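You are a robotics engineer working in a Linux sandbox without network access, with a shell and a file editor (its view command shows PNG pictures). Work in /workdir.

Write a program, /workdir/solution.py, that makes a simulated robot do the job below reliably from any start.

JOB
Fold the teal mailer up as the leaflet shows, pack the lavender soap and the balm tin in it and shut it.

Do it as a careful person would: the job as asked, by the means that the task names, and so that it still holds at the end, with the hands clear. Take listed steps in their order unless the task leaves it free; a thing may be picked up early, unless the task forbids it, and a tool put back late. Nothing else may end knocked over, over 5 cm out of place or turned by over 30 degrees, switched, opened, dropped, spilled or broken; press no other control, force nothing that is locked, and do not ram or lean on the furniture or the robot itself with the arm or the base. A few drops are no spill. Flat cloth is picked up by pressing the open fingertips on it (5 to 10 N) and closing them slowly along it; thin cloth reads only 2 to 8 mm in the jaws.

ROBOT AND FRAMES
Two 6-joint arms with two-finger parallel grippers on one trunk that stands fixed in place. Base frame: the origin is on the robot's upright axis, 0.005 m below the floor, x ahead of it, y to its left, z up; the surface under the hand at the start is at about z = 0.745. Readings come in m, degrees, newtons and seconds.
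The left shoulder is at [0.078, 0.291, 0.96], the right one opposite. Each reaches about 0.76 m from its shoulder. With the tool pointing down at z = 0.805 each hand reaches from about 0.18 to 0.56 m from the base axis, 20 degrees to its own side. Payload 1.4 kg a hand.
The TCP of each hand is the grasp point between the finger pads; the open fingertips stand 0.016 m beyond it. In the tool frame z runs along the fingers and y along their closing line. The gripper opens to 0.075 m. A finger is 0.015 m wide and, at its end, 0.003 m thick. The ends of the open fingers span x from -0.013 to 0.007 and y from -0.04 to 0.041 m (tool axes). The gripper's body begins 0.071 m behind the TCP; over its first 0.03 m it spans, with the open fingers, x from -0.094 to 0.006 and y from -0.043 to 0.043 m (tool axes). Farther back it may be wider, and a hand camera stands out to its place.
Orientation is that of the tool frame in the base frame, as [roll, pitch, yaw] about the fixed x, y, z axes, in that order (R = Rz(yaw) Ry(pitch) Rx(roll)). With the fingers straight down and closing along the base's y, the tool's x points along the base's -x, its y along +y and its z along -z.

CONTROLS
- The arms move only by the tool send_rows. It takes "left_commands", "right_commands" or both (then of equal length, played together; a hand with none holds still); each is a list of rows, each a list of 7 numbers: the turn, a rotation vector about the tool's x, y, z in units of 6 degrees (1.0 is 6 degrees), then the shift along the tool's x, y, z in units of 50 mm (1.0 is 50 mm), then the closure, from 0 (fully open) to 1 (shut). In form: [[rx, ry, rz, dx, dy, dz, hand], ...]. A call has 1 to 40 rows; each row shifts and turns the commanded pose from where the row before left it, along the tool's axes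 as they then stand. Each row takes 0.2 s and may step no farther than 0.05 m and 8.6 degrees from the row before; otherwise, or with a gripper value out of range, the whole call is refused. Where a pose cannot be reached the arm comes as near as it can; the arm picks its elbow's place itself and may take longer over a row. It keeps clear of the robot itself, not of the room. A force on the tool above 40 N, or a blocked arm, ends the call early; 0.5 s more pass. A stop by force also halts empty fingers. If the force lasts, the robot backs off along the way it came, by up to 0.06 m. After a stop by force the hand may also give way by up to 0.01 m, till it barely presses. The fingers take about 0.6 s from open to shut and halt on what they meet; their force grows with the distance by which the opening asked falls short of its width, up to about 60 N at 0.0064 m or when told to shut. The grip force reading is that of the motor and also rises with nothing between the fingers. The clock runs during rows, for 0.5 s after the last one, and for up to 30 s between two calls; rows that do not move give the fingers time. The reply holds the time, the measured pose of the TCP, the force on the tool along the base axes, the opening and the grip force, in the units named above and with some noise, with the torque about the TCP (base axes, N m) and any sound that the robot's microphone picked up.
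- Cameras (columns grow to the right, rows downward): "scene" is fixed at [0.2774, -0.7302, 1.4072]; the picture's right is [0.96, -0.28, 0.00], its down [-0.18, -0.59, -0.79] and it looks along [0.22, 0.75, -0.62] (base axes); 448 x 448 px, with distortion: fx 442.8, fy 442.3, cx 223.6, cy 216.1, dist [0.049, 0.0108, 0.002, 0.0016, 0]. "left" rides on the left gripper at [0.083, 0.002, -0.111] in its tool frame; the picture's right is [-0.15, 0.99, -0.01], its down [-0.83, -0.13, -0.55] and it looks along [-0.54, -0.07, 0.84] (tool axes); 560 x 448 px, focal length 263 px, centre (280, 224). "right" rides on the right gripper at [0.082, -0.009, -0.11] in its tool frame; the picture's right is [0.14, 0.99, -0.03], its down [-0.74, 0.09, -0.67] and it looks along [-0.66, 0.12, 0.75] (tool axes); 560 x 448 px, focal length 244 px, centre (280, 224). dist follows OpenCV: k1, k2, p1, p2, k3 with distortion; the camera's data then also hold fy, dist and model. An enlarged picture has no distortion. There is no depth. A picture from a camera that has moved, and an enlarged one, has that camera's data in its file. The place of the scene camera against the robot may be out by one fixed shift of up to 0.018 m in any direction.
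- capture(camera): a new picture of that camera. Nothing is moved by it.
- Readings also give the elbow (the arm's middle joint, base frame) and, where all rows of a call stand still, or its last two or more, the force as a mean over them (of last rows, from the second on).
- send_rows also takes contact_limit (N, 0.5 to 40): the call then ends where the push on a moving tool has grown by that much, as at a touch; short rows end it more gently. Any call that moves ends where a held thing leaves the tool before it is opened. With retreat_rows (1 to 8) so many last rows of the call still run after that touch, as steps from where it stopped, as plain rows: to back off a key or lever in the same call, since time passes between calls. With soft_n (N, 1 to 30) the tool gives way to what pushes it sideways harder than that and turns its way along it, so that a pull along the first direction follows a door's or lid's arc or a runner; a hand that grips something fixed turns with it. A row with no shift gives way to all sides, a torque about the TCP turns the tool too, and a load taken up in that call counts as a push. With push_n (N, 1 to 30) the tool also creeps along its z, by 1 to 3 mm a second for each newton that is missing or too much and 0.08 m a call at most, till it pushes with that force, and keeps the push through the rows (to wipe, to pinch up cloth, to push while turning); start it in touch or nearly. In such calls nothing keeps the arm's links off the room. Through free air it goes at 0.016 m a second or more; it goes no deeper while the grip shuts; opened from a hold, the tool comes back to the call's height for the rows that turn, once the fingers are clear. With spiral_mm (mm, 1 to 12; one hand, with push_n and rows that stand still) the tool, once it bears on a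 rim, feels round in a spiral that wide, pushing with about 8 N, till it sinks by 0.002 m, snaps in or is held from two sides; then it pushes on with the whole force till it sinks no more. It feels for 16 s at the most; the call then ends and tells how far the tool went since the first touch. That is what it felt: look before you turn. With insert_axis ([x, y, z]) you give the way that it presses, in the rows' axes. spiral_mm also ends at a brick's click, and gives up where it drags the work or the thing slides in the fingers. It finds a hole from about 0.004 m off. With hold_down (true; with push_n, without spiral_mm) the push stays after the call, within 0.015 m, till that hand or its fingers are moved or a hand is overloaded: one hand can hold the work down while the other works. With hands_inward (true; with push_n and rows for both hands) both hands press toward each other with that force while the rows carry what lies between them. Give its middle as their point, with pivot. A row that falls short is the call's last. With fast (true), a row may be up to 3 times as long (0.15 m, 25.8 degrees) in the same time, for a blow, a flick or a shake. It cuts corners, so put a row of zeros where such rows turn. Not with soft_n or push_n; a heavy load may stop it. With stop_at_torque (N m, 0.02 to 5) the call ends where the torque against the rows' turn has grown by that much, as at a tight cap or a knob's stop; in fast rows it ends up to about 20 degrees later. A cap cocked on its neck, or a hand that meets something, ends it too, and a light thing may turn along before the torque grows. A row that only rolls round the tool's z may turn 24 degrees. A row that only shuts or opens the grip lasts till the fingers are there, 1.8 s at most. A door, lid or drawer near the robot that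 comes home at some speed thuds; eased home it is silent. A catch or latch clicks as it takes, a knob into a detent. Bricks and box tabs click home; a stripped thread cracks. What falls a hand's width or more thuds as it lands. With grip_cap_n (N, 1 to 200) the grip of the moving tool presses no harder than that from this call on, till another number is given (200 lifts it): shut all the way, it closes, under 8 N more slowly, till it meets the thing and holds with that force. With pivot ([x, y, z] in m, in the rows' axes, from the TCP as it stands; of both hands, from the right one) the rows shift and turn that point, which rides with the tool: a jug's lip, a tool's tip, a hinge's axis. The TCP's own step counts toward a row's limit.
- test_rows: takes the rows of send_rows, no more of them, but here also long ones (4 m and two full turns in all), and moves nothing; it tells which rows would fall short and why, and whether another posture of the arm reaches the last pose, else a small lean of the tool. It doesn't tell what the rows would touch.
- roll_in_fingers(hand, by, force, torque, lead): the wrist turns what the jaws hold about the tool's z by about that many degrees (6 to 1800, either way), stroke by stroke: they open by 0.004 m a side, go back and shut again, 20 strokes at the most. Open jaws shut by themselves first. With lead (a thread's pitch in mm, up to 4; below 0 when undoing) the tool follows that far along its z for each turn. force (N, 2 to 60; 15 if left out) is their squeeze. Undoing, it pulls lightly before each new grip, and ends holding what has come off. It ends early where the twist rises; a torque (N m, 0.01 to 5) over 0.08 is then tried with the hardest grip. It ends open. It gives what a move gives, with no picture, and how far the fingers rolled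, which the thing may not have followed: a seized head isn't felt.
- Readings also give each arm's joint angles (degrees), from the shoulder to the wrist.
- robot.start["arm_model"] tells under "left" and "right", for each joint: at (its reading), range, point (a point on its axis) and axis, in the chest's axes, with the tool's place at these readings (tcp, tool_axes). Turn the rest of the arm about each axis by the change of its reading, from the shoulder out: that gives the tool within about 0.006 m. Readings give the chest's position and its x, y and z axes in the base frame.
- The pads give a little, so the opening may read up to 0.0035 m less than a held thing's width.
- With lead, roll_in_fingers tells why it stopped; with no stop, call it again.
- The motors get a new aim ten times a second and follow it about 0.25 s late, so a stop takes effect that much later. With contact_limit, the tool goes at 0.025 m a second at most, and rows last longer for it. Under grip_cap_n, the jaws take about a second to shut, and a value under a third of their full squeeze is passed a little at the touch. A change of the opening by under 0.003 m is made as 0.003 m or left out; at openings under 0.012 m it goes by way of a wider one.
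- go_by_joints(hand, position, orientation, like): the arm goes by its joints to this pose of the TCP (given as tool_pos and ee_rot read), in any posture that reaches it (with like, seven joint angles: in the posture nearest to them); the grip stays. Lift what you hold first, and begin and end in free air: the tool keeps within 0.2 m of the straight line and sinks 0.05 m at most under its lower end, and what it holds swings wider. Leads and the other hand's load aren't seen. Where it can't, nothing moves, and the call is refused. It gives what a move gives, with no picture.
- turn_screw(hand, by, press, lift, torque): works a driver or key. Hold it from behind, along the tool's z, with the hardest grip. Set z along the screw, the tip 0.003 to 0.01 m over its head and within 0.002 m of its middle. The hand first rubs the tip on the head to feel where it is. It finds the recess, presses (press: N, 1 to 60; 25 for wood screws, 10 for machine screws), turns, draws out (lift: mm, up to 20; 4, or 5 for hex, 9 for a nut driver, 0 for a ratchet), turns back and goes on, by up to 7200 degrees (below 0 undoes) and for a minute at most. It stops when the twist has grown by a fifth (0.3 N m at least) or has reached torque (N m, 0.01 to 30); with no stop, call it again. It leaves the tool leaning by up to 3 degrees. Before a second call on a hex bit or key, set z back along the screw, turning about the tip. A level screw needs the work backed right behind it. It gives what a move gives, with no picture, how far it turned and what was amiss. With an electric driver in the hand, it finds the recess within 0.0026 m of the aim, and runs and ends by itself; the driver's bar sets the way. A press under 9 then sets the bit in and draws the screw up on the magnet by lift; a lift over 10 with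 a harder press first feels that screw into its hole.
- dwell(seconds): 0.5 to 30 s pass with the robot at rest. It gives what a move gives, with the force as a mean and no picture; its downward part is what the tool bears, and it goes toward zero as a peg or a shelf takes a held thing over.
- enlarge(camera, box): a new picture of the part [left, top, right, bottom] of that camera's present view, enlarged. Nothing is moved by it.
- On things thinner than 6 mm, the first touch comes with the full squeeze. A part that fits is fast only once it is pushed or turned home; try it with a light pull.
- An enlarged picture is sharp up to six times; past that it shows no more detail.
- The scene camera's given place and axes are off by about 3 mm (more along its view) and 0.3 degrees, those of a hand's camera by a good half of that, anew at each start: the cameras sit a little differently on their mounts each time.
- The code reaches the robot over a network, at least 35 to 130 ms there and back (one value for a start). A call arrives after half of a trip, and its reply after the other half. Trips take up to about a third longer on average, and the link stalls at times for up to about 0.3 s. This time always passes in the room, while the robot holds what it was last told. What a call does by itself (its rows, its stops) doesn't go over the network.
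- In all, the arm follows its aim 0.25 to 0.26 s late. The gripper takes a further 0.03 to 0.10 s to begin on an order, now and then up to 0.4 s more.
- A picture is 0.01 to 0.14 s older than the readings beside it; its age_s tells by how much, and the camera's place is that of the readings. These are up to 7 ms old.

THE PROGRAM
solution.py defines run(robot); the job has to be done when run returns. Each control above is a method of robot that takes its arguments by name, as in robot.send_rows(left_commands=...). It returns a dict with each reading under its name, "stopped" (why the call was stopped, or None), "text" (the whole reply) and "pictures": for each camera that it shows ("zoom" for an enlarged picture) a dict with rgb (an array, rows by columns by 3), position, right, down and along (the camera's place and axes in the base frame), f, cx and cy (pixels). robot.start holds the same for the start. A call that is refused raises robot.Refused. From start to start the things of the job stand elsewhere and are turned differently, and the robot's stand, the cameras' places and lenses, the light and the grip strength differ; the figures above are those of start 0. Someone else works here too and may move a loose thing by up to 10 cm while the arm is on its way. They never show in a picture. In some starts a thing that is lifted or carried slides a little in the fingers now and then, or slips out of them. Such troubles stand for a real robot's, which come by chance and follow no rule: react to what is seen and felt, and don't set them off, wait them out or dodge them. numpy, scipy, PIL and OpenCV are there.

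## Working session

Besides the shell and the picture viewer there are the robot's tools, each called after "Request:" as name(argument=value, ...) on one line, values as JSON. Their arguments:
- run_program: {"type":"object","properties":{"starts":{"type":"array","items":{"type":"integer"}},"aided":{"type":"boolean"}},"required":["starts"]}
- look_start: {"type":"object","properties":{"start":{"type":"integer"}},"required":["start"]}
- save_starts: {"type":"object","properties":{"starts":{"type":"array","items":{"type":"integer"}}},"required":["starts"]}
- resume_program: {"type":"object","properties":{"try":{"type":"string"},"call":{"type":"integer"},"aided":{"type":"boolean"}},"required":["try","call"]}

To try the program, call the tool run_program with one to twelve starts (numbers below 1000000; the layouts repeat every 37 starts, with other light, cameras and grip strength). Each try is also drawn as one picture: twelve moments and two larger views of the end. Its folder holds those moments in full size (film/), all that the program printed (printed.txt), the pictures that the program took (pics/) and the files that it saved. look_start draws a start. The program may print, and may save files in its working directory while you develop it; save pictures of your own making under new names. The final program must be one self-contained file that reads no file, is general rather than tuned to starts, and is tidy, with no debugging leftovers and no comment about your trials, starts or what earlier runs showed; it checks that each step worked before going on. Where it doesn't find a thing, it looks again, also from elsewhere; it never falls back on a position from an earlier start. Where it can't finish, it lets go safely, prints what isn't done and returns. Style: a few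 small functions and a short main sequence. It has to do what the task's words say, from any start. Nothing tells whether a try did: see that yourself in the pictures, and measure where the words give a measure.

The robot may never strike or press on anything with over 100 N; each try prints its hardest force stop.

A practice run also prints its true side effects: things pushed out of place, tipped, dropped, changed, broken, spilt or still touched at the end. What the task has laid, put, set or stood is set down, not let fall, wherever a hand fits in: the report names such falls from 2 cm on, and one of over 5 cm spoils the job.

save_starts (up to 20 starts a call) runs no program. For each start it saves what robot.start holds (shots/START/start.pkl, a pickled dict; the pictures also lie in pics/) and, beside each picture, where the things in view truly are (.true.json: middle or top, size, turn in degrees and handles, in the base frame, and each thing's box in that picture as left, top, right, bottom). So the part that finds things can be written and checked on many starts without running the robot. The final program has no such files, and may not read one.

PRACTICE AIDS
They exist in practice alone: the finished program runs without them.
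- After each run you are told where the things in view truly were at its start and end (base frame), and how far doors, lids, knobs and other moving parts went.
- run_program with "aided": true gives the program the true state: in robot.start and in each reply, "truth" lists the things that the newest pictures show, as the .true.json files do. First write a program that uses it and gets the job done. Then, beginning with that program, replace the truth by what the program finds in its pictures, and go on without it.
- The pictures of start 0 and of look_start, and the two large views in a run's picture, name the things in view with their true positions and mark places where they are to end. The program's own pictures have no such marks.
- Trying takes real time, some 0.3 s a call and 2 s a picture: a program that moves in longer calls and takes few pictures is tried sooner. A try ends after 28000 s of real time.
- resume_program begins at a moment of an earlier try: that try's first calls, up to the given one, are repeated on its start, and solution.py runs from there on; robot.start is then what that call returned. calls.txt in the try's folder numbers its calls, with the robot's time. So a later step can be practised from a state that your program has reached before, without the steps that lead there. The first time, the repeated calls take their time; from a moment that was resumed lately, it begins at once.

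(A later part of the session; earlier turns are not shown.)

```bash
cd /workdir && cat src/a_head.py src/b_arm.py
```

```text
"""Folds a roll-end mailer, packs a soap and a tin in it and shuts it."""
import re
from collections import namedtuple
from contextlib import suppress

import cv2
import numpy as np
from scipy.ndimage import map_coordinates
from scipy.spatial.transform import Rotation

X, Y, Z = np.eye(3)
ZERO = np.zeros(3)
MM = 0.001
SIDE = {"left": 1, "right": -1}
OTHER = {"left": "right", "right": "left"}


class Failure(Exception):
    """A step that could not be done."""


def unit(v):
    return np.asarray(v, float) / np.linalg.norm(v)


def rot(axis, degrees):
    x, y, z = unit(axis)
    k = np.array([[0, -z, y], [z, 0, -x], [-y, x, 0]])
    a = np.radians(degrees)
    return np.eye(3) + np.sin(a) * k + (1 - np.cos(a)) * k @ k


def rotvec(matrix):
    return Rotation.from_matrix(matrix).as_rotvec()


def matrix(vector):
    return Rotation.from_rotvec(vector).as_matrix()


def tool(along, camera):
    """The tool's axes with the fingers pointing along one vector and the camera toward the other."""
    z = unit(along)
    x = unit(camera - z * (camera @ z))
    return np.column_stack([x, np.cross(z, x), z])


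def wrap(degrees):
    return (degrees + 180) % 360 - 180


def shifts(axes):
    """The twists of a millimetre's shift along each axis."""
    return np.hstack([axes * MM, 0 * axes])


def turns(axes, points):
    """The twists of a degree's turn about each axis."""
    return np.radians(np.hstack([np.cross(points, axes), axes]))


# ---------------------------------------------------------------- arms

# A waypoint: fingertips' place, tool axes, jaw opening (mm), and the load to exert there.
Way = namedtuple("Way", "tip axes gap force torque", defaults=(None, None, ZERO, ZERO))


class Arm:
    """One arm: its kinematics, the errors of its readings, and rows that allow for its soft joints."""

    JOINTS = [0, 1, 3, 4, 5, 6]
    TIP = np.array([0, 0, 0.016])
    STIFFNESS = np.array([80, 80, 80, 10, 10, 10.0])
    IDLE_FRICTION = np.array([0.6, 0.36, 0.42, 0.15, 0.165, 0.14])
    LOAD_FRICTION = np.array([0.18, 0.18, 0.18, 0.1, 0.12, 0.12])
    USUAL_ERRORS = np.r_[np.zeros(6), -0.15, 0.04, 0.04, 0.3, 0.1, 0.3, 0.1, 0.3]

    def __init__(self, name, start):
        model, chest = start["arm_model"][name], np.array([0, 0, 0.96])
        self.name = name
        self.zero = np.radians(model["at"])[self.JOINTS]
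        self.limits = np.radians(model["range"])[self.JOINTS] + [0.03, -0.03]
        self.limits[2, 0] = np.radians(21)
        self.points = np.array(model["point"])[self.JOINTS] + chest
        self.axes = [unit(model["axis"][j]) for j in self.JOINTS]
        self.tcp = np.array(model["tcp"]) + chest
        self.tool = matrix(rotvec(np.array(model["tool_axes"]).T))
        self.errors, self.mount = self.USUAL_ERRORS, np.zeros(6)
        self.gap = 75
        self.read(start)
        self.give_in()
        self.command = self.pose

    def read(self, reply):
        self.pose = (np.array(reply[self.name + "_tool_pos"]),
                     Rotation.from_euler("xyz", reply[self.name + "_ee_rot"], degrees=True).as_matrix())
        self.angles = reply[self.name + "_joint angles"]
        self.q = self.inverse(*self.pose, np.radians(self.angles)[self.JOINTS])
        self.opening = reply[self.name + "_finger_gap"] / MM
        self.force = np.array(reply[self.name + "_wrist_force"])

    def give_in(self):
        """Takes the measured pose as the goal."""
        self.wanted, self.goal = (*self.pose, self.gap), self.q.copy()
        self.heading, self.trim, self.load = np.zeros((3, 6))

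    def forward(self, q):
        """The TCP, the tool's axes, and each joint's point and axis."""
        turn, shift, points, axes = np.eye(3), np.zeros(3), [], []
        for axis, point, angle in zip(self.axes, self.points, np.degrees(q - self.zero)):
            points.append(turn @ point + shift)
            axes.append(turn @ axis)
            turn = turn @ rot(axis, angle)
            shift = points[-1] - turn @ point
        return turn @ self.tcp + shift, turn @ self.tool, np.array(points), np.array(axes)

    def jacobian(self, q):
        tcp, frame, points, axes = self.forward(q)
        return np.vstack([np.cross(axes, tcp + frame @ self.TIP - points).T, axes.T])

    def inverse(self, tcp, frame, q):
        q = np.array(q, float)
        for _ in range(40):
            now, turned, points, axes = self.forward(q)
            miss = np.r_[tcp - now, rotvec(frame @ turned.T)]
            if np.abs(miss).max() < 1e-6:
                break
            jac = np.vstack([np.cross(axes, now - points).T, axes.T])
            step = np.linalg.solve(jac.T @ jac + 1e-7 * np.eye(6), jac.T @ miss)
            q += step * min(1, 0.4 / np.abs(step).max())
        return q

    def gravity(self, q):
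        """The torque of the arm's weight on each joint."""
        tcp, frame, p, axes = self.forward(q)
        centres = np.array([(p[1] + p[2]) / 2, (p[2] + p[3]) / 2, p[4], p[5], tcp + frame @ [-0.04, 0, -0.09]])
        weights = 9.8 * np.array([1.5, 1, 0.45, 0.4, 0.7])
        moments = np.array([weights[max(j - 1, 0):] @ (centres[max(j - 1, 0):] - p[j]) for j in range(6)])
        return moments[:, 0] * axes[:, 1] - moments[:, 1] * axes[:, 0]

    def error_terms(self, q, heading):
        """How offsets, backlash and sag under gravity turn the joints away from their readings."""
        load = self.gravity(q)
        return np.radians(np.hstack([np.eye(6), np.diag(heading)[:, :1], np.diag(load)[:, 1:5],
                                     np.diag(np.tanh(load / 0.05))[:, 3:]]))

    def corrected(self, q, heading):
        tcp, frame = self.forward(q + self.error_terms(q, heading) @ self.errors)[:2]
        return Way(tcp + frame @ self.TIP, frame)

    @property
    def now(self):
        return self.corrected(self.q, self.heading)

    @property
    def aim(self):
        return self.corrected(self.goal, np.zeros(6))

    def solve(self, tip, frame, near=None):
        """The joint readings at which the fingertips are truly at this pose."""
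        if near is None:
            out = tip - 0.25 * frame[:, 2] - self.points[0]
            near = np.r_[np.arctan2(out[1], out[0]), np.radians([35, 95, 45, 90, 0])]
            twist = self.forward(near)[1].T @ frame
            near[5] = np.arctan2(twist[1, 0] - twist[0, 1], twist[0, 0] + twist[1, 1]) * self.axes[5] @ self.tool[:, 2]
        q = true = self.inverse(tip - frame @ self.TIP, frame, near)
        for _ in range(2):
            q = true - self.error_terms(q, np.zeros(6)) @ self.errors
        return q

    def margin(self, tip, frame):
        """Degrees left to the nearest joint limit at this pose; below zero it is out of reach."""
        q = self.solve(tip, frame)
        if np.linalg.norm(self.corrected(q, np.zeros(6)).tip - tip) > 3 * MM:
            return -90
        return self.leeway(q)

    def leeway(self, q):
        return np.degrees(min((q - self.limits[:, 0]).min(), (self.limits[:, 1] - q).min()))

    def order(self, q):
        """The pose to command so that the joints get to q against their friction and the load."""
        heading = np.clip(self.heading + (q - self.goal) / np.radians(0.1), -1, 1)
        self.trim = self.trim * np.clip(1 - np.abs(heading - self.heading), 0, 1) * np.exp(-np.abs(q - self.goal) / 0.2)
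        self.heading, self.goal = heading, q
        torque = self.jacobian(q).T @ self.load
        friction = self.IDLE_FRICTION + self.LOAD_FRICTION * np.abs(torque - self.gravity(q))
        lead = (torque + friction * heading) / self.STIFFNESS + self.trim
        self.wanted = (*self.forward(np.clip(q + lead, *self.limits.T))[:2], self.gap)
        return self.wanted

    def nudge(self):
        """An order that takes up what the joints have stopped short of their goal."""
        miss = self.goal - self.q
        miss[0] -= np.radians(self.errors[6]) * self.heading[0]
        off = np.abs(miss) > np.radians(0.1)
        self.trim = np.where(off, np.where(np.sign(miss) == self.heading, self.trim + 0.8 * miss, 0), self.trim)
        self.heading = np.where(off, np.sign(miss), self.heading)
        return self.order(self.goal)

    def row(self, tcp, frame, gap):
        """The row toward an order, no longer than a row may be."""
        place, axes = self.command
        turn, shift = rotvec(axes.T @ frame), axes.T @ (tcp - place)
        part = 1 / max(1, np.linalg.norm(turn) / np.radians(8.5), np.linalg.norm(shift) / 0.049)
        self.command = (place + axes @ shift * part, axes @ matrix(turn * part))
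        return [float(v) for v in (*np.degrees(turn * part) / 6, *shift * part / 0.05, 1 - gap / 75)]

    @property
    def behind(self):
        return not all(np.allclose(a, b) for a, b in zip(self.command, self.wanted))


class Rig:
    """Both arms, moved through waypoints."""

    def __init__(self, robot):
        self.robot, self.clicks = robot, 0
        self.arms = {hand: Arm(hand, robot.start) for hand in SIDE}

    def __getitem__(self, hand):
        return self.arms[hand]

    def read(self, reply):
        for arm in self.arms.values():
            arm.read(reply)
        self.clicks += reply.get("heard", "").count("click")

    def play(self, orders, **options):
        """One call; gives why it ended early, if it did."""
        reply = self.robot.send_rows(**{hand + "_commands": [self[hand].row(*order) for order in some]
                                        for hand, some in orders.items()}, **options)
        self.read(reply)
        trouble = reply["stopped"] or next((str(reply[key]) for key in reply if "out of reach" in key), None)
        if trouble:
            self.anchor()
        return trouble

    def anchor(self):
        """Sets the commanded poses anew, after an early end has left them unknown."""
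        for hand, arm in self.arms.items():
            place, axes = arm.command = arm.pose
            angles = Rotation.from_matrix(axes).as_euler("xyz", degrees=True)
            with suppress(self.robot.Refused):
                self.read(self.robot.go_by_joints(hand=hand, position=place.tolist(), orientation=angles.tolist(),
                                                  like=arm.angles))

    def send(self, orders, **options):
        """Plays the orders, going on after harmless interruptions; tells whether they ran to their end."""
        setbacks = 0
        while orders and setbacks < 6:
            trouble = self.play({hand: some[:40] for hand, some in orders.items()}, **options)
            options, done = {}, 40
            if trouble:
                setbacks += 1
                row = re.search(r"row (\d+)", trouble)
                if not row or "stopped" in trouble and "left the tool" not in trouble:
                    break
                done = int(row[1]) + (0 if "stopped" in trouble else setbacks)
            count = max(map(len, orders.values())) - done
            orders = {hand: orders.get(hand, [])[done:] or [arm.wanted] * max(count, 1)
                      for hand, arm in self.arms.items() if arm.behind or hand in orders and count > 0}
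        for hand in orders:
            self[hand].give_in()
        return not orders

    def move_both(self, paths, step=25, turn=6, **options):
        """Moves the hands in straight lines and in step, by at most so many mm and degrees a row."""
        orders = {hand: [] for hand in paths}
        for ways in zip(*paths.values()):
            legs, count = [], 1
            for hand, way in zip(paths, ways):
                arm, start = self[hand], self[hand].aim
                shift = ZERO if way.tip is None else way.tip - start.tip
                twist = ZERO if way.axes is None else rotvec(start.axes.T @ way.axes)
                arm.gap = arm.gap if way.gap is None else way.gap
                legs.append((arm, start, shift, twist, arm.load, np.r_[way.force, way.torque]))
                count = max(count, np.linalg.norm(shift) / MM / step, np.degrees(np.linalg.norm(twist)) / turn)
            for arm, start, shift, twist, before, after in legs:
                for t in np.linspace(0, 1, int(np.ceil(count - 0.05)) + 1)[1:]:
                    arm.load = before + t * (after - before)
                    q = arm.solve(start.tip + t * shift, start.axes @ matrix(t * twist), arm.goal)
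                    if arm.leeway(q) < -4:
                        raise Failure(f"the {arm.name} hand cannot reach {start.tip + t * shift}")
                    orders[arm.name].append(arm.order(q))
        return self.send(orders, **options)

    def move(self, hand, *ways, **options):
        return self.move_both({hand: ways}, **options)

    def swing_both(self, paths):
        """Moves the hands through free air by their joints."""
        orders = {hand: [] for hand in paths}
        for ways in zip(*paths.values()):
            legs = [(self[hand], self[hand].goal, self[hand].solve(way.tip, way.axes), way.gap)
                    for hand, way in zip(paths, ways)]
            count = 1
            for arm, start, end, _ in legs:
                poses = [arm.forward(start + t * (end - start)) for t in np.linspace(0, 1, 5)]
                for a, b in zip(poses, poses[1:]):
                    count = max(count, 4 * np.linalg.norm(b[0] - a[0]) / 0.035,
                                4 * np.degrees(np.linalg.norm(rotvec(a[1].T @ b[1]))) / 7.5)
            for arm, start, end, gap in legs:
                arm.gap, arm.load = arm.gap if gap is None else gap, np.zeros(6)
                orders[arm.name] += map(arm.order, np.linspace(start, end, int(count) + 2)[1:])
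        return self.send(orders)

    def swing(self, hand, *ways):
        return self.swing_both({hand: ways})

    def shift(self, hand, by, gap=None, **options):
        return self.move(hand, Way(self[hand].aim.tip + by, gap=gap), **options)

    def settle(self, *hands, within=1.2):
        for _ in range(3):
            late = [h for h in hands if np.linalg.norm(self[h].now.tip - self[h].aim.tip) > within * MM]
            if late:
                self.send({hand: [self[hand].nudge()] for hand in late})

    def wait(self, seconds):
        self.read(self.robot.dwell(seconds=seconds))

    def jaws(self, hand, gap, **options):
        """Opens or shuts the jaws where they are; gives the opening that they reach."""
        arm = self[hand]
        arm.gap, arm.wanted = gap, (*arm.wanted[:2], gap)
        self.send({hand: [arm.wanted]}, **options)
        return arm.opening
```

```bash
cd /workdir && cat src/c_mailer.py src/d_eyes.py
```

```text
# ---------------------------------------------------------------- the mailer's shape

def cut_out():
    """The blank's panels: parent, a point on the crease, the crease's axis, and the outline (mm).

    x runs to the mailer's right and y toward its lid. A side panel's name ends in the sign of its x.
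    """
    def whole(half):
        return half + [(-x, y) for x, y in half[::-1]]

    panels = {
        "base": (None, None, None, whole([(88.3, -56.5), (88.3, 56.5)])),
        "front": ("base", -56.5 * Y, -X, whole([(4, -111.3), (9, -115), (11, -121.5), (85, -121.5), (85, -56.5)])),
        "back": ("base", 56.5 * Y, X, whole([(85, 56.5), (85, 121.4)])),
        "lid": ("back", 121.4 * Y, X, whole([(77, 121.4), (77, 231.1)])),
        "tuck": ("lid", 231.1 * Y, X,
                 whole([(72.3, 231.1), (72.3, 270), (70.5, 278), (66.5, 284.5), (60, 288.7), (52, 290.3)])),
    }
    ear = [(85, 60), (134, 60), (137.5, 64), (137.5, 103.5), (113, 117.3), (85, 119.3)]
    for s in (1, -1):
        for name, parent, crease, outline in (
                ("front ear", "front", 85, [(x, -y) for x, y in ear[::-1]]),
                ("back ear", "back", 85, ear),
                ("outer", "base", 88.3, [(88.3, -57.8), (153.3, -57.8), (153.3, 57.8), (88.3, 57.8)]),
                ("top", ("outer", s), 153.3, [(153.3, -53.5), (160, -53.5), (160, 53.5), (153.3, 53.5)]),
                ("inner", ("top", s), 160, [(160, -53.3), (223.5, -50.5), (223.5, 50.5), (160, 53.3)]),
                ("wing", "lid", 77, [(77, 124.5), (95, 130), (104, 135.6), (116, 147.3), (132.7, 171),
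                                     (132.7, 205.3), (77, 224.5)])):
            panels[name, s] = (parent, s * crease * X, -s * Y, [(s * x, y) for x, y in outline][::s])
    return panels


def carries(crease, panel):
    return panel == crease or panel is not None and carries(crease, PANELS[panel][0])


def rims():
    """Points along the panels' outlines: each one's panel, place, and step to the next."""
    rows = []
    for number, panel in enumerate(PANELS.values()):
        corners = np.c_[panel[3], np.zeros(len(panel[3]))] * MM
        for a, b in zip(corners, np.roll(corners, -1, 0)):
            count = int(np.linalg.norm(b - a) / (5 * MM)) + 1
            rows += [(number, a + (b - a) * i / count, (b - a) / count) for i in range(count)]
    return [np.array(column) for column in zip(*rows)]


PANELS = cut_out()
CREASES = list(PANELS)[1:]
RIM_PANEL, RIM_PLACE, RIM_STEP = rims()
MOVES_WITH = np.array([[True] * 4 + [carries(crease, panel) for crease in CREASES] for panel in PANELS])


class Mailer:
    """Where the mailer is, and how far each crease is folded (degrees)."""

    def __init__(self, centre, yaw, folds=(), tilt=np.eye(3)):
        self.centre, self.yaw, self.tilt = np.array(centre, float), yaw, tilt
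        self.folds = {**dict.fromkeys(CREASES, 0), **dict(folds)}
        self.frames = {"base": (rot(Z, yaw) @ tilt, self.centre)}

    def changed(self, by):
        """The mailer with its place (mm), its yaw and its folds changed by these amounts."""
        return Mailer(self.centre + by[:3] * MM, self.yaw + by[3], zip(CREASES, list(self.folds.values()) + by[4:]))

    def folded(self, folds):
        return Mailer(self.centre, self.yaw, {**self.folds, **folds}, self.tilt)

    def tipped(self, point, axis, angle):
        """The mailer turned about a line that is given in its own axes."""
        tilt = self.tilt @ rot(axis, angle)
        return Mailer(self.at(*point) - rot(Z, self.yaw) @ tilt @ point * MM, self.yaw, self.folds, tilt)

    def frame(self, panel="base"):
        if panel not in self.frames:
            parent, crease, axis, _ = PANELS[panel]
            axes, origin = self.frame(parent)
            turned = axes @ rot(axis, self.folds[panel])
            self.frames[panel] = turned, origin + (axes - turned) @ crease * MM
        return self.frames[panel]

    def twists(self):
        """The motion that one unit of each amount of `changed` gives."""
        hinges = [(self.axes(panel) @ PANELS[panel][2], self.at(*PANELS[panel][1], panel)) for panel in CREASES]
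        return np.vstack([shifts(np.eye(3)), turns(Z, self.centre), turns(*map(np.array, zip(*hinges)))])

    def axes(self, panel="base"):
        return self.frame(panel)[0]

    def at(self, x, y, z=0, panel="base"):
        """Where a point of the flat blank (mm) is when it rides with that panel."""
        axes, origin = self.frame(panel)
        return origin + axes @ np.array([x, y, z]) * MM


def on_blank(x, y):
    return any(cv2.pointPolygonTest(np.float32(panel[3]), (x, y), False) >= 0 for panel in PANELS.values())


# Places well inside the flat blank's outline.
SPOTS = MM * np.array([(x, y, 0) for x in range(-210, 211, 15) for y in range(-105, 280, 15)
                       if all(on_blank(x + i, y + j) for i in (-12, 12) for j in (-12, 12))])


# ---------------------------------------------------------------- seeing

class View:
    """A picture, the pose of its camera, and which of its pixels show the mailer or the table."""

    def __init__(self, picture, arm=None):
        self.arm, self.q, self.heading = (arm, arm.q, arm.heading) if arm else (None, None, None)
        self.f, self.middle = picture["f"], np.array([picture["cx"], picture["cy"]]) - 0.5
        axes = matrix(rotvec(np.column_stack([picture["right"], picture["down"], picture["along"]])))
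        self.given = self.position, self.axes = np.array(picture["position"]), axes
        self.rgb = cv2.GaussianBlur(np.float32(picture["rgb"]), (0, 0), 0.7)
        red, green, blue = np.moveaxis(self.rgb, 2, 0)
        self.hue = green - red
        self.teal = (self.hue > 0.13 * (green + red + 15)) & (blue > red) & (blue - green < 1.2 * self.hue)
        self.wood = red - blue > 0.13 * (red + blue + 15)

    def place(self, errors):
        """Corrects the camera's pose by these errors; gives the twist that one unit of each stands for."""
        self.position, self.axes = self.given
        twists = np.zeros((0, 6))
        if self.arm:
            terms = self.arm.error_terms(self.q, self.heading)
            tcp, frame = self.arm.forward(self.q)[:2]
            true_tcp, true_frame, points, axes = self.arm.forward(self.q + terms @ errors[6:])
            turn = true_frame @ frame.T
            self.position, self.axes = true_tcp + turn @ (self.position - tcp), turn @ self.axes
            twists = np.degrees(terms.T) @ turns(axes, points)
        self.nudge(errors[:6])
        return np.vstack([self.twists(), twists])

    def twists(self):
        return np.vstack([shifts(self.axes.T), turns(self.axes.T, self.position)])

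    def nudge(self, by):
        """Shifts (mm) and turns (degrees) the camera along its own axes."""
        self.position, self.axes = self.position + self.axes @ by[:3] * MM, self.axes @ matrix(np.radians(by[3:]))

    def project(self, points):
        local = (points - self.position) @ self.axes
        depth = np.maximum(local[..., 2:], 0.01)
        return self.middle + self.f * local[..., :2] / depth, depth[..., 0]

    def on_level(self, pixels, z):
        rays = np.c_[(pixels - self.middle) / self.f, np.ones(len(pixels))] @ self.axes.T
        return self.position + rays * (z - self.position[2]) / np.minimum(rays[:, 2:], -0.01)

    def silhouette(self, box):
        """The mailer's mask in this picture, and its rims on the faces that are turned to the camera."""
        axes, origins = (np.array(part) for part in zip(*map(box.frame, PANELS)))
        facing = np.sign(np.sum((self.position - origins) * axes[..., 2], 1))[RIM_PANEL, None]
        points = origins[RIM_PANEL] + np.einsum("nij,nj->ni", axes[RIM_PANEL], RIM_PLACE + facing * 1.5 * MM * Z)
        steps = np.einsum("nij,nj->ni", axes[RIM_PANEL], RIM_STEP)
        pixels, mask = np.int32(16 * self.project(points)[0]), np.zeros(self.teal.shape, np.uint8)
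        for panel in range(len(PANELS)):
            cv2.fillPoly(mask, [pixels[RIM_PANEL == panel]], 1, shift=4)
        return mask, points + steps / 2, steps * facing

    def agreement(self, box):
        """The teal that the mailer's silhouette covers, less the table that it covers (cm2)."""
        inside = self.silhouette(box)[0] > 0
        pixel = self.project(box.centre)[1] / self.f * 100
        return (1.1 * self.teal[inside].sum() - 0.9 * self.wood[inside].sum() - 0.1 * inside.sum()) * pixel ** 2

    def misses(self, box, reach):
        """How far (mm) the seen outline lies outside the mailer's: misses, weights, and their slopes."""
        mask, points, steps = self.silhouette(box)
        pixels, depth = self.project(points)
        across = (self.project(points + steps)[0] - pixels) @ [[0, 1], [-1, 0]]
        length, size = np.linalg.norm(across, axis=1), depth / self.f / MM
        across /= length[:, None] + 1e-9
        keep = (depth > 0.05) & (pixels > 4).all(1) & (pixels < np.array(mask.shape[::-1]) - 5).all(1)
        for out in (2, 2 + 2 / size[:, None], 2 + 4 / size[:, None]):
            keep &= sample(mask, pixels + out * across) == 0
        points, pixels, across, length, size = (a[keep] for a in (points, pixels, across, length, size))

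        def along(image, offsets, order=0):
            return sample(image, pixels[:, None] + offsets[..., None] * across[:, None], order)

        stride = np.maximum(reach / size / 24, 0.25)
        teal = cv2.morphologyEx(np.uint8(self.teal), cv2.MORPH_CLOSE, np.ones((5, 5))) if reach > 12 else self.teal
        outward, inward = (along(teal, s * stride[:, None] * np.arange(24)) > 0 for s in (1, -1))
        miss = stride * (np.cumprod(outward, 1).sum(1) - np.cumprod(~inward, 1).sum(1))
        hue = along(self.hue, miss[:, None] + np.arange(-2.5, 3), 1)
        contrast = hue[:, :1] - hue[:, -1:]
        miss += np.where(contrast[:, 0] > 8, np.clip((hue - hue[:, -1:]) / np.maximum(contrast, 8), 0, 1).sum(1) - 3, 0)
        on_table = along(self.wood, np.maximum(miss, 0)[:, None] + [2, 4]).any(1)
        weight = np.select([on_table, miss > 0], [1, 0.5], 0.3 * np.exp(-(miss * size / 2.5) ** 2))
        pull = np.c_[across, -np.sum(across * (pixels - self.middle), 1) / self.f] @ self.axes.T / MM
        wrench = np.hstack([pull, np.cross(points, pull)])
        return (miss * size, weight * length * size / 5, wrench @ box.twists().T * MOVES_WITH[RIM_PANEL[keep]],
                -wrench @ self.twists().T)


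def sample(image, pixels, order=0):
    return map_coordinates(image, [pixels[..., 1], pixels[..., 0]], order=order)


# The mailer found, the information matrix, and how much of its outline (mm) was matched and missed.
Fit = namedtuple("Fit", "box information matched missed")


def fit(views, box, spread, start=0, scales=(20, 14, 10, 7, 5, 3.5, 2.5, 2, 1.5, 1.5)):
    """Fits the mailer's outline to the views. Spread tells how far off it and then each camera may be."""
    count = MOVES_WITH.shape[1]
    change = np.zeros(len(spread))
    change[:count] = start
    poses = [(view.position, view.axes) for view in views]
    for scale in scales:
        information, pull, matched, missed = np.zeros((len(spread),) * 2), 0, 0, 0
        for number, view in enumerate(views):
            miss, weight, by_box, by_camera = view.misses(box.changed(change[:count]), 4 * scale)
            slopes = np.hstack([by_box, np.kron(np.eye(len(views))[number], by_camera)])
            matched, missed = matched + 5 * weight @ (abs(miss) < 2.5), missed + 5 * weight @ (abs(miss) >= 2.5)
            weighted = slopes.T * weight / (1 + (miss / scale) ** 2) / (2.5 * scale)
            information, pull = information + weighted @ slopes, pull + weighted @ miss
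        prior = np.diag(np.maximum(spread, 1e-3) ** -2.0)
        change += np.linalg.solve(information + prior, pull - prior @ change)
        for view, pose, by in zip(views, poses, change[count:].reshape(-1, 6)):
            view.position, view.axes = pose
            view.nudge(by)
    return Fit(box.changed(change[:count]), information, matched, missed)


def search_blank(views, z, near=None):
    """The flat blank's place, roughly: where its outline covers the most teal and the least table."""
    cell, half = 5 * MM, 62
    grid = np.dstack([*np.mgrid[-0.2:1:cell, -0.8:0.8:cell], np.full((240, 320), z)])
    evidence = sum(sample(np.float32(view.teal) - view.wood, view.project(grid)[0]) for view in views)
    centres, found = grid[half:-half, half:-half], []
    for yaw in near.yaw + np.arange(-12, 13, 3) if near else range(0, 360, 4):
        stencil = np.zeros((2 * half + 1,) * 2, np.float32)
        for panel in PANELS.values():
            cv2.fillPoly(stencil, [np.int32(panel[3] @ rot(Z, yaw)[1::-1, :2].T * MM / cell + half + 0.5)], 1)
        score = cv2.matchTemplate(evidence, stencil, cv2.TM_CCORR)
        if near:
            score -= np.sum((centres - near.centre) ** 2, 2) / 0.01 ** 2
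        found.append((score.max(), yaw, centres.reshape(-1, 3)[score.argmax()]))
    _, yaw, centre = max(found, key=lambda entry: entry[0])
    return Mailer(centre, yaw)


Thing = namedtuple("Thing", "centre yaw")
HEIGHT = {"soap": 22 * MM, "tin": 18 * MM}


def sightings(view, name, floor):
    """Bright patches of the shape, size and colour of the soap's label or the tin's top."""
    red, green, blue = np.moveaxis(view.rgb, 2, 0)
    for image in (green, 1.5 * (green - blue) + 40 if name == "tin" else 400 * blue / (green + blue + 9) - 50):
        for level in range(40, 250, 7):
            for contour in cv2.findContours(np.uint8(image > level), cv2.RETR_LIST, cv2.CHAIN_APPROX_NONE)[0]:
                area = -cv2.contourArea(contour, True)
                if area < 80 or area < 0.8 * cv2.contourArea(cv2.convexHull(contour)):
                    continue
                rim = cv2.convexHull(np.float32(view.on_level(contour[:, 0], floor + HEIGHT[name])[:, :2] / MM))
                centre, sides, yaw = cv2.minAreaRect(rim)
                (short, long), filled = sorted(sides), cv2.contourArea(rim) / (np.prod(sides) + 1)
                pixels = contour[:, 0] - contour[:, 0].mean(0)
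                inside, beyond = (np.median([sample(c, contour[:, 0] + k * pixels) for c in (red, green, blue)], 1) + 5
                                  for k in (-0.15, 0.1))
                if name == "tin":
                    fits = 40 < short and long < min(62, 1.15 * short) and filled < 0.85 and inside[2] < 0.8 * min(inside[:2])
                else:
                    fits = (33 < short < 60 and 1.4 < long / short < 2.1 and filled > 0.86 and beyond[2] > 0.98 * beyond[1]
                            and beyond[0] > 0.85 * beyond[1])
                if fits:
                    yield Thing(np.r_[np.array(centre) * MM, floor], yaw + 90 * (sides[0] < sides[1]))


def spot(view, name, floor):
    """The thing as this view shows it, or None."""
    things = [thing for thing in sightings(view, name, floor) if 0.1 < thing.centre[0] < 0.72 and abs(thing.centre[1]) < 0.7]
    alike = max(([b for b in things if np.linalg.norm(a.centre - b.centre) < 4 * MM] for a in things), key=len, default=[])
    return alike[len(alike) // 2] if len(alike) > 1 else None
```

```bash
cd /workdir && cat src/e_ops.py
```

```text
# ---------------------------------------------------------------- steps

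def reaching(arm, tip, gap=None, force=ZERO):
    """A waypoint with the fingers down, leaning out from the shoulder as far as the reach asks."""
    out = (tip - arm.points[0]) * [1, 1, 0]
    lean = np.clip((np.linalg.norm(out) - 0.34) / 0.3, 0, 0.65)
    return Way(tip, tool(lean * unit(out) - np.sqrt(1 - lean ** 2) * Z, -out), gap, force)


def back_off(way, distance):
    """The waypoint drawn back along its fingers (mm)."""
    return Way(way.tip - way.axes[:, 2] * distance * MM, way.axes, way.gap)


def raised(way, height):
    return Way(way.tip + height * MM * Z, way.axes, way.gap)


def slide(rig, box, goal):
    """Drags the flat blank under a fingertip of each hand, set as far apart as they can be."""
    turn = wrap(goal.yaw - box.yaw)
    tracks = np.array([box.centre + t * (goal.centre - box.centre) + SPOTS @ rot(Z, box.yaw + t * turn).T
                       for t in np.linspace(0, 1, 9)])
    stray = np.maximum(np.abs(tracks[..., 0] - 0.41).max(0) - 0.1, 0)
    paths = {}
    for hand, s in SIDE.items():
        tips = tracks[:, np.argmax(s * tracks[4, :, 1] - 5 * stray)]
        paths[hand] = [reaching(rig[hand], tip, 0, 4.5 * unit(ahead + 1e-6) - 8 * Z)
                       for tip, ahead in zip(tips, np.gradient(tips, axis=0))]
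    rig.swing_both({hand: [raised(ways[0], 90)] for hand, ways in paths.items()})
    rig.move_both({hand: [raised(ways[0], height) for height in (12, 6, 0)] for hand, ways in paths.items()})
    rig.move_both(paths, step=12)
    rig.move_both({hand: [raised(rig[hand].now, height) for height in (-4, 4, 90)] for hand in SIDE})


def line_up(rig, eyes):
    """Slides the blank to the middle with its lid to one side; gives the hand at its front."""
    hand = "left" if np.cos(np.radians(eyes.box.yaw)) < 0 else "right"
    for _ in range(6):
        box = eyes.box
        turn = wrap(90 + SIDE[hand] * 75 - box.yaw)
        goal = Mailer(box.centre * Z, box.yaw + turn / np.ceil(abs(turn) / 55 + 0.01))
        span = SPOTS @ goal.axes().T
        goal.centre += 0.365 * X - (span.max(0) + span.min(0)) / 2
        if abs(turn) < 7 and np.linalg.norm(goal.centre - box.centre) < 20 * MM:
            return hand
        slide(rig, box, goal)
        eyes.look(goal)
    raise Failure("the blank does not slide into place")


def hold_down(rig, hand, way):
    rig.swing(hand, raised(way, 110))
    rig.move(hand, raised(way, 10))
    rig.move(hand, raised(way, 0), way._replace(force=way.force * Z), step=4)


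def let_go(rig, hand, height=110):
    rig.move(hand, *[raised(rig[hand].now, h) for h in (-3, 5, height)])


def pry(rig, hand, holder, crease, edge, angle, push):
    """Presses a fingertip against a flat flap's edge and lifts it about its crease."""
    out = unit(edge - crease)
    axis = np.cross(out, Z)
    axes = tool(-Z, -np.sign(axis[0]) * axis)
    foot = edge - 1.5 * MM * Z
    beside = Way(foot + 7 * MM * out, axes, 0)
    rig.swing(hand, raised(beside, 70))
    rig.move(hand, raised(beside, 10), step=12)
    rig.settle(hand)
    rig.move(hand, beside, beside._replace(force=-Z), step=2)
    foot = foot - 0.32 * push * MM * out
    rig.move_both({hand: [Way(beside.tip - 4 * MM * out, force=-3 * out - Z), Way(foot, force=-push * out - Z)],
                   OTHER[hand]: [holder, holder._replace(force=holder.force + 0.4 * push * out)]}, step=1)
    arc = [Way(crease + rot(axis, a) @ (foot - crease), rot(axis, a / 3) @ axes, 0,
               push * rot(axis, a) @ (min(a / 30, 0.33) * Z - out)) for a in np.linspace(0, angle, 30)]
    rig.move(hand, *arc, step=3)
    tip = rig[hand].now.tip
    rig.move(hand, Way(tip), Way(tip + 30 * MM * unit(tip - crease)), step=10)


def face_grip(box, panel, s, x, y, z=0, gap=0, lean=0.36):
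    """The jaws across a panel at the front or the lid's end, coming over its free edge from side s."""
    near = s * X
    return Way(box.at(x, y, z, panel), box.axes(panel) @ tool(-np.sign(y) * Y - lean * near, near), gap)


def raise_front(rig, eyes, hand):
    box, s = eyes.box, SIDE[hand]
    x = -28 * s
    holder = Way(box.at(x, 0), box.axes() @ rot(X, -40) @ tool(-Z, s * X), 0, -26 * Z)
    hold_down(rig, OTHER[hand], holder)
    box = eyes.look(box)
    pry(rig, hand, holder, box.at(x, -56.5), box.at(x, -121.5), 45, 14)
    box = eyes.look(box.folded({"front": 12}))
    grip = face_grip(box.folded({"front": 30}), "front", s, x, -91, 8, 30)

    def lower_tip(y, z):
        return Way(box.at(x + 8 * s, y + 7.5, z + 13), grip.axes, 30)

    rig.move(hand, lower_tip(-150, 50), lower_tip(-135, 6))
    rig.settle(hand)
    rig.move(hand, lower_tip(-128, 2), lower_tip(-108, 2), lower_tip(-100, 16), grip, step=6)
    rig.jaws(hand, 0, grip_cap_n=40)
    let_go(rig, OTHER[hand])
    rig.swing(OTHER[hand], parked(OTHER[hand], box))
    rig.move(hand, *[face_grip(box.folded({"front": a}), "front", s, x, -91)._replace(force=-4 * Z)
                     for a in (*range(35, 156, 10), *range(140, 79, -20))])
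    box = Mailer([0.365, 0.045 * s, box.centre[2]], 90 + 103 * s, {"front": 72})
    rig.move(hand, face_grip(box, "front", s, x, -91), step=10, turn=4)
    eyes.look(box)


def parked(hand, box):
    """Out of the other hand's way, with the camera on the working place."""
    s = SIDE[hand]
    return Way(np.array([0.3, s * 0.28, box.centre[2] + 0.19]), tool([0.15, -0.4 * s, -1], s * Y - 0.6 * X), 0)


def raise_back(rig, eyes, hand):
    box, holder, s = eyes.box, OTHER[hand], -SIDE[hand]
    pry(rig, hand, rig[holder].aim._replace(force=-6 * Z), box.at(-25 * s, 121.4), box.at(-25 * s, 290.3), 50, 6)
    box = eyes.look(box.folded({"lid": 15}))

    def grip(back, lid, push=0, press=0, gap=0):
        bent = box.folded({"back": back, "lid": lid})
        way, force = face_grip(bent, "lid", s, 42 * s, 212, 0, gap, 0.9), box.axes() @ [0, -push, -press]
        return way._replace(force=force, torque=np.cross(bent.at(0, 121.4, 0, "back") - way.tip, force))

    start = grip(0, 25, gap=75)
    outside = start._replace(tip=start.tip + box.axes() @ [40 * s, 85, 0] * MM)
    rig.swing(hand, raised(outside, 40))
    rig.move(hand, raised(outside, 6), raised(start, 6), step=12)
    rig.move(hand, start._replace(gap=20))
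    rig.jaws(hand, 0, grip_cap_n=50)
    stages = [(10, 20, 2, 0), (20, 15, 6, 0), (30, 10, 9, 0), (45, 5, 9, 1), (60, 0, 8, 1), (90, 0, 5, 1), (105, 0, 5, 2),
              (120, -8, 5, 3), (135, -20, 4, 5), (145, -34, 2, 8), (125, -15, 1, 3), (100, -5, 0, 1), (76, 10, 0, 0)]
    ways = [grip(*stage) for stage in stages]
    stays = [face_grip(box.folded({"front": np.interp(back, [74, 110], [72, 52])}), "front", s, -28 * s, -91)
             ._replace(force=box.axes() @ [0, 0.4 * push * (back < 80), -3]) for back, _, push, _ in stages]
    rig.move_both({hand: ways, holder: stays}, step=10)
    release(rig, holder, box)
    eyes.look(box.folded({"back": 76, "lid": 10}))


def release(rig, hand, box):
    rig.jaws(hand, 40)
    rig.move(hand, back_off(rig[hand].aim, 100))
    rig.swing(hand, parked(hand, box))


def riding(way, box, panel):
    """Gives, for another state of the mailer, the waypoint of a hand that holds this panel so."""
    axes, origin = box.frame(panel)
    tip, held = axes.T @ (way.tip - origin), axes.T @ way.axes
    return lambda other: Way(other.at(*tip / MM, panel), other.axes(panel) @ held)


def loaded(way, force, point):
    """The waypoint with a force that acts through another point."""
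    return way._replace(force=way.force + force, torque=way.torque + np.cross(point - way.tip, force))


def on_hinge(way, box, pull, press):
    """A waypoint of the hand on the lid that pulls the back wall's top forward and presses it down."""
    return loaded(way, box.axes() @ [0, -pull, -press], box.at(0, 121.4, 0, "back"))


def take_lid(rig, eyes, hand):
    """Takes the lid over from the other hand."""
    box = eyes.box
    way = face_grip(box, "lid", -SIDE[hand], -54 * SIDE[hand], 212, 0, 45, 0.9)
    rig.swing(hand, back_off(way, 110))
    rig.move(hand, way, step=15)
    rig.jaws(hand, 0, grip_cap_n=50)
    rig.move(OTHER[hand], rig[OTHER[hand]].now)
    release(rig, OTHER[hand], box)


def square_up(rig, eyes, hand):
    """Carries the mailer by its lid to the working place."""
    upright = {"back": 84, "lid": 3}
    box = Mailer([0.385, 0, eyes.box.centre[2]], -90, {**eyes.box.folds, **upright})
    rig.move(hand, riding(rig[hand].now, eyes.box, "lid")(box), step=10, turn=4)
    box = eyes.look(box).folded(upright)
    way = riding(rig[hand].now, eyes.box, "lid")(box)
    rig.move(hand, way, on_hinge(way, box, 0, 4), step=5)
    return eyes.look(box)


def fold_ears(rig, eyes, hand):
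    box, s = eyes.box, -SIDE[hand]
    for wall, y in (("front", -89), ("back", 91)):
        ear = (wall + " ear", s)

        def finger(angle):
            push = np.clip(angle / 15, 0, 1)
            bent = box.folded({ear: angle, "front": box.folds["front"] + 18 * push * np.cos(np.radians(angle))})
            return Way(bent.at(s * (126 - angle / 30), y, -4, ear),
                       box.axes() @ tool(-s * X - 0.63 * Z + (0.13 + angle / 450) * Y, s * X + 0.1 * Y), 0, 2.3 * push * bent.axes(ear) @ Z)

        path = [finger(angle) for angle in range(-15, 136, 15)]
        rig.swing(hand, path[0]._replace(tip=path[0].tip + box.axes() @ [50 * s, 0, 20] * MM))
        rig.move(hand, *path, step=8)
        rig.shift(hand, box.axes() @ [120 * s, 0, 10] * MM)
        box = box.folded({ear: 66})
    eyes.look(box)


def side_way(box, s, out, height, tilt, gap, lean=45, press=0):
    """The jaws across a side wall, with the inner fingertip so far out from its foot and so high (mm)."""
    upright = box.axes() @ rot(Y, s * tilt)
    tip = box.at(s * (88.3 + out), 25, height) + upright @ X * s * gap / 2 * MM
    return Way(tip, upright @ rot(X, lean) @ tool(-Z, -Y), gap, -press * Z)


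def slip_under(rig, box, hand, lifted, lowered):
    """Slips a finger under a side while the other hand lifts the mailer."""
    s, holder = -SIDE[hand], OTHER[hand]
    rig.move(holder, lifted, step=10)
    rig.swing(hand, side_way(box, s, 170, 70, 50, 0, 25))
    rig.move(hand, side_way(box, s, 155, 7, 50, 0, 25))
    rig.settle(hand)
    rig.move(hand, side_way(box, s, 150, 5, 50, 0, 25), side_way(box, s, 115, 5, 50, 0, 25), step=8)
    rig.move(holder, lowered, step=10)


def roll_over(rig, box, hand):
    """Lifts a side with the finger under it, and rolls it up and over the ears."""
    s = -SIDE[hand]
    arc = [side_way(box, s, 113 * np.cos(np.radians(a)), 113 * np.sin(np.radians(a)), np.interp(a, [45, 85], [50, 25]), 0,
                    np.interp(a, [15, 45], [25, 45])) for a in range(15, 106, 10)]
    opening = [side_way(box, s, -29, 109, 25, gap) for gap in range(5, 76, 5)]
    rig.move(hand, *arc, *opening, step=10)
    rig.move(hand, *[side_way(box, s, *stage[:4], press=stage[4]) for stage in (
        (-42, 97, 25, 75, 2), (-50, 85, 25, 75, 3), (-53, 72, 25, 68, 3), (-53, 60, 22, 62, 4), (-51, 50, 18, 58, 4),
        (-47, 40, 13, 52, 4), (-41, 30, 8, 45, 4))], step=4)


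def pinch_side(rig, box, hand):
    """Squeezes the inner wall against the outer one, following the jaws as they shut."""
    gap = rig.jaws(hand, 0, grip_cap_n=60)
    for _ in range(30):
        rig.move(hand, *[side_way(box, -SIDE[hand], 1.5 - gap, 24, (gap - 9) / 5, gap, press=8)._replace(gap=0)] * 6, step=4)
        if gap < 11:
            return
        gap = rig[hand].opening
    raise Failure("an inner side wall does not roll down")


def press_ridge(rig, box, hand):
    """Presses the rolled wall down with the palm, the jaws guiding it, till its tabs click into their slots."""
    way = side_way(box, -SIDE[hand], -9.5, 14, 0, 12)._replace(gap=None)

    def press(gap, seconds):
        rig.move(hand, way, way, step=3)
        rig.jaws(hand, gap, grip_cap_n=9)
        rig.move(hand, *[loaded(way, -force * Z, back_off(way, 80).tip) for force in (5, 10, 14, 17, 19, 20)])
        for _ in range(seconds // 3):
            rig.wait(3)
            if rig.clicks:
                break

    for _ in range(4):
        press(13, 9)
        if rig.clicks:
            return rig.move(hand, way, raised(way, 10), step=4)
        press(9, 30)
    raise Failure("the tabs of a side wall do not click")


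def front_push(box, hand, angle, depth, force=0):
    s = -SIDE[hand]
    way = face_grip(box.folded({"front": 85}), "front", s, 30 * s, -108, 0, 0, 1)
    return Way(box.folded({"front": angle}).at(30 * s, -110, depth, "front"), way.axes, 0, force * box.axes() @ Y)


def touch_front(rig, box, hand):
    start = front_push(box, hand, box.folds["front"], -18)
    rig.swing(hand, back_off(start, 100))
    rig.move(hand, start)
    rig.move(hand, front_push(box, hand, 82, -4), step=5)


def leave_front(rig, box, hand):
    clear = front_push(box, hand, 80, -28)
    rig.move(hand, clear, back_off(clear, 100))


def first_side(rig, eyes, hand):
    box, s, holder = eyes.box.folded({"back": 85, "lid": -2}), -SIDE[hand], OTHER[hand]
    lid = riding(rig[holder].now, eyes.box, "lid")
    rig.clicks = 0
    touch_front(rig, box, hand)
    leave_front(rig, box, hand)
    slip_under(rig, box, hand, lid(box.folded({"back": 66}).tipped(-56.5 * Y, X, 17)), lid(box))
    box = eyes.look(box).folded({"back": 85, "lid": -2})
    rig.move(holder, lid(box), on_hinge(lid(box), box, 1, 8), step=5)
    roll_over(rig, box, hand)
    box = box.folded({"back": 91, "lid": -6})
    rig.move(holder, on_hinge(lid(box), box, 3, 8), step=3)
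    pinch_side(rig, box, hand)
    rig.wait(20)
    press_ridge(rig, box, hand)
    rig.move(holder, rig[holder].now)
    release(rig, holder, box)
    eyes.look(box)


def second_side(rig, eyes, hand):
    box, s, holder = eyes.box, -SIDE[hand], OTHER[hand]

    def hold(box, press=0):
        return side_way(box, -s, -3.4, 24, 0, 0, press=press)

    rig.jaws(holder, 0, grip_cap_n=40)
    box = Mailer([0.385, 0, box.centre[2]], -90, box.folds)
    rig.move(holder, hold(box), step=8)
    box = eyes.look(box)
    rig.clicks = 0
    slip_under(rig, box, hand, hold(box.tipped(-90 * s * X, -s * Y, 6)), hold(box))
    rig.move(holder, hold(box, 8))
    roll_over(rig, box, hand)
    pinch_side(rig, box, hand)
    press_ridge(rig, box, hand)
    eyes.look(box)


def leave_ridges(rig, box):
    for hand in SIDE:
        rig.jaws(hand, 30)
        rig.shift(hand, box.axes() @ [0, -25, 75] * MM)
        rig.swing(hand, parked(hand, box))


def grasp(box, place, yaw, gap=75, ahead=0):
    """The jaws round a thing that lies there, the hand leaning toward that heading."""
    return Way(np.r_[place[:2], box.centre[2] + 7 * MM] + rot(Z, yaw) @ X * ahead * MM, rot(Z, yaw) @ rot(Y, 30) @ tool(-Z, X), gap)


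def pack(rig, eyes, name, s):
    thing = eyes.find(name)
    box = eyes.box
    turns = range(0, 360, 180 if name == "soap" else 15)
    hand, way = max(((hand, grasp(box, thing.centre, thing.yaw + turn, 75, 6 * (name == 'soap'))) for hand in SIDE for turn in turns),
                    key=lambda option: rig[option[0]].margin(*option[1][:2]))
    rig.swing(hand, raised(way, 90))
    rig.move(hand, raised(way, 30))
    rig.settle(hand)
    rig.move(hand, way, step=8)
    width = rig.jaws(hand, 0, grip_cap_n=25)
    rig.move(hand, raised(way, 100)._replace(gap=0))
    way = raised(grasp(box, box.at(s * 30, 6), box.yaw - 90, 0), 3)
    rig.swing(hand, way._replace(tip=box.at(-SIDE[hand] * 170, -35, 110)))
    rig.move(hand, Way(box.at(s * 28, -35, 110)), Way(box.at(s * 28, 4, 80)))
    rig.settle(hand)
    rig.move(hand, raised(way, 10), step=10)
    rig.move(hand, way, step=3)
    rig.jaws(hand, width + 7)
    rig.move(hand, Way(box.at(s * 28, -8, 75)), Way(box.at(s * 28, -35, 110)), Way(box.at(-SIDE[hand] * 170, -35, 110)))
    rig.swing(hand, parked(hand, box))
    eyes.look(box)


def wing_way(box, s, x, depth, gap=0, force=ZERO):
    """The jaws across the lid from its side, with the front fingertip so far before it (mm)."""
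    return Way(box.at(s * x, 190, depth - gap / 2, "lid"), box.axes("lid") @ tool(-s * X - Y, Y), gap,
               box.axes("lid") @ force)


def pinch_wing(rig, box, hand):
    """Sweeps a wing in, and pinches it flat on the lid so that it stays folded."""
    s = -SIDE[hand]
    arc = [wing_way(box, s, *(77 * X + rot(Y, -a) @ [46, 0, -4])[::2], 0, 3.3 * np.clip(a / 15, 0, 1) * rot(Y, -s * a) @ Z)
           for a in range(-15, 136, 15)]
    rig.swing(hand, back_off(arc[0], 60))
    rig.move(hand, *arc, step=8)
    rig.move(hand, wing_way(box, s, 120, 36), wing_way(box, s, 120, 36, 44))
    rig.move(hand, wing_way(box, s, 80, 36, 44, -s * X), wing_way(box, s, 52, 36, 44, -s * X), step=8)
    rig.move(hand, *[wing_way(box, s, 52, gap - 3, gap) for gap in range(40, 7, -4)], grip_cap_n=60)
    rig.jaws(hand, 0)


def leave_wing(rig, box, hand):
    s = -SIDE[hand]
    clear = wing_way(box, s, 115, 35, 40)
    rig.move(hand, *[wing_way(box, s, 44 + gap / 2, gap - 5, gap) for gap in range(12, 41, 4)], clear, step=10)
    rig.move(hand, back_off(clear, 60))


def turn_by_lid(rig, eyes, hand, yaw, lid):
    """Turns the box with the hand that holds its lid, and then holds it down."""
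    goal = Mailer([0.395, 0, eyes.box.centre[2]], yaw, {**eyes.box.folds, "lid": lid})
    rig.move(hand, rig[hand].now, riding(rig[hand].now, eyes.box, "lid")(goal), step=8, turn=3)
    box = eyes.look(goal)
    rig.move(hand, on_hinge(rig[hand].now, box, 0, 8))
    return box


def fold_wings(rig, eyes):
    """Folds both wings; the right hand keeps its hold on the lid."""
    way = face_grip(eyes.box, "lid", -1, -48, 212, 0, 45, 0.9)
    rig.swing("left", back_off(way, 110))
    rig.move("left", way, step=15)
    rig.jaws("left", 0, grip_cap_n=50)
    eyes.look(eyes.box)
    box = turn_by_lid(rig, eyes, "left", -80, 4)
    pinch_wing(rig, box, "right")
    rig.move("left", rig["left"].now)
    release(rig, "left", box)
    eyes.look(box)
    box = turn_by_lid(rig, eyes, "right", -93, 4)
    pinch_wing(rig, box, "left")
    leave_wing(rig, box, "left")
    rig.swing("left", parked("left", box))


def tuck_push(box, lid, tuck, reach, force):
    """The left fingertips on the tuck's outer face, so far from its crease (mm)."""
    bent = box.folded({"lid": lid, "tuck": tuck})
    axes = box.axes() @ rot(X, np.interp(lid + tuck, [90, 190], [-20, 30])) @ tool(X - Z, -X)
    return Way(bent.at(-5, 231.1 + reach, -4, "tuck"), axes, 0, force * bent.axes("tuck") @ Z)


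def lid_push(box, angle, height=5, force=0, reach=84):
    return Way(box.folded({"lid": angle}).at(-5, 121.4 + reach, -height, "lid"), box.axes() @ tool(X - Z, -X), 0, -force * Z)


def tuck_in(rig, eyes):
    """Folds the tuck and lowers the lid till the tuck is behind the front wall."""
    box = turn_by_lid(rig, eyes, "right", -68, 4)
    grip = riding(rig["right"].aim, box, "lid")

    def hold(angle):
        return on_hinge(grip(box.folded({"lid": angle}))._replace(torque=0.2 * box.axes() @ X), box, 0, 8)

    rig.move("right", hold(20), hold(40), step=8)
    box = eyes.look(box.folded({"lid": 40}))
    grip = riding(rig["right"].now, box, "lid")
    stages = [(40, angle, 49, 4.5 * (angle > 0)) for angle in range(-15, 121, 15)]
    stages += [(46, 124, 47, 4.5), (52, 122, 42, 4.5), (58, 120, 36, 4.5), (64, 114, 30, 4), (69, 106, 24, 2), (69, 80, 24, 0)]
    arc = [tuck_push(box, *stage) for stage in stages]
    rig.swing("left", back_off(arc[0], 80))
    rig.move("left", arc[0])
    rig.move_both({"left": arc, "right": [loaded(hold(stage[0]), -way.force, way.tip) for stage, way in zip(stages, arc)]},
                  step=7)
    rig.move("left", raised(arc[-1], 50), lid_push(box, 69, 30))
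    eyes.look(box.folded({"lid": 69, "tuck": 104}))


def press_lid(rig, eyes):
    box = eyes.box
    lid = box.folds["lid"]
    rig.move("left", lid_push(box, lid, 25, 0, 15))
    rig.move("left", *[lid_push(box, lid, 5, force, 15) for force in (0, 5, 10)], step=5)
    way = rig["right"].now
    rig.move("right", *[Way(back_off(way, out).tip + (gap - 6) / 2 * MM * box.axes("lid") @ Z, way.axes, gap)
                        for out, gap in ((0, 6), (0, 14), (0, 14), (0, 14), (18, 20), (36, 25), (80, 25))], step=6)
    rig.swing("right", parked("right", box))
    box = eyes.look(box)
    rig.move("left", lid_push(box, lid, 5, 0, 15), lid_push(box, lid, 25, 0, 15), lid_push(box, lid, 25))
    rig.move("left", *[lid_push(box, angle, 5, 4) for angle in (80, 85, 90)],
             *[lid_push(box, 90, 5, force) for force in (6, 9, 12, 12, 12, 12, 6, 0)], lid_push(box, 90, 25), step=5)
    rig.move("left", back_off(lid_push(box, 90, 25), 110))
    rig.swing("left", parked("left", box))
    eyes.look(box)
```

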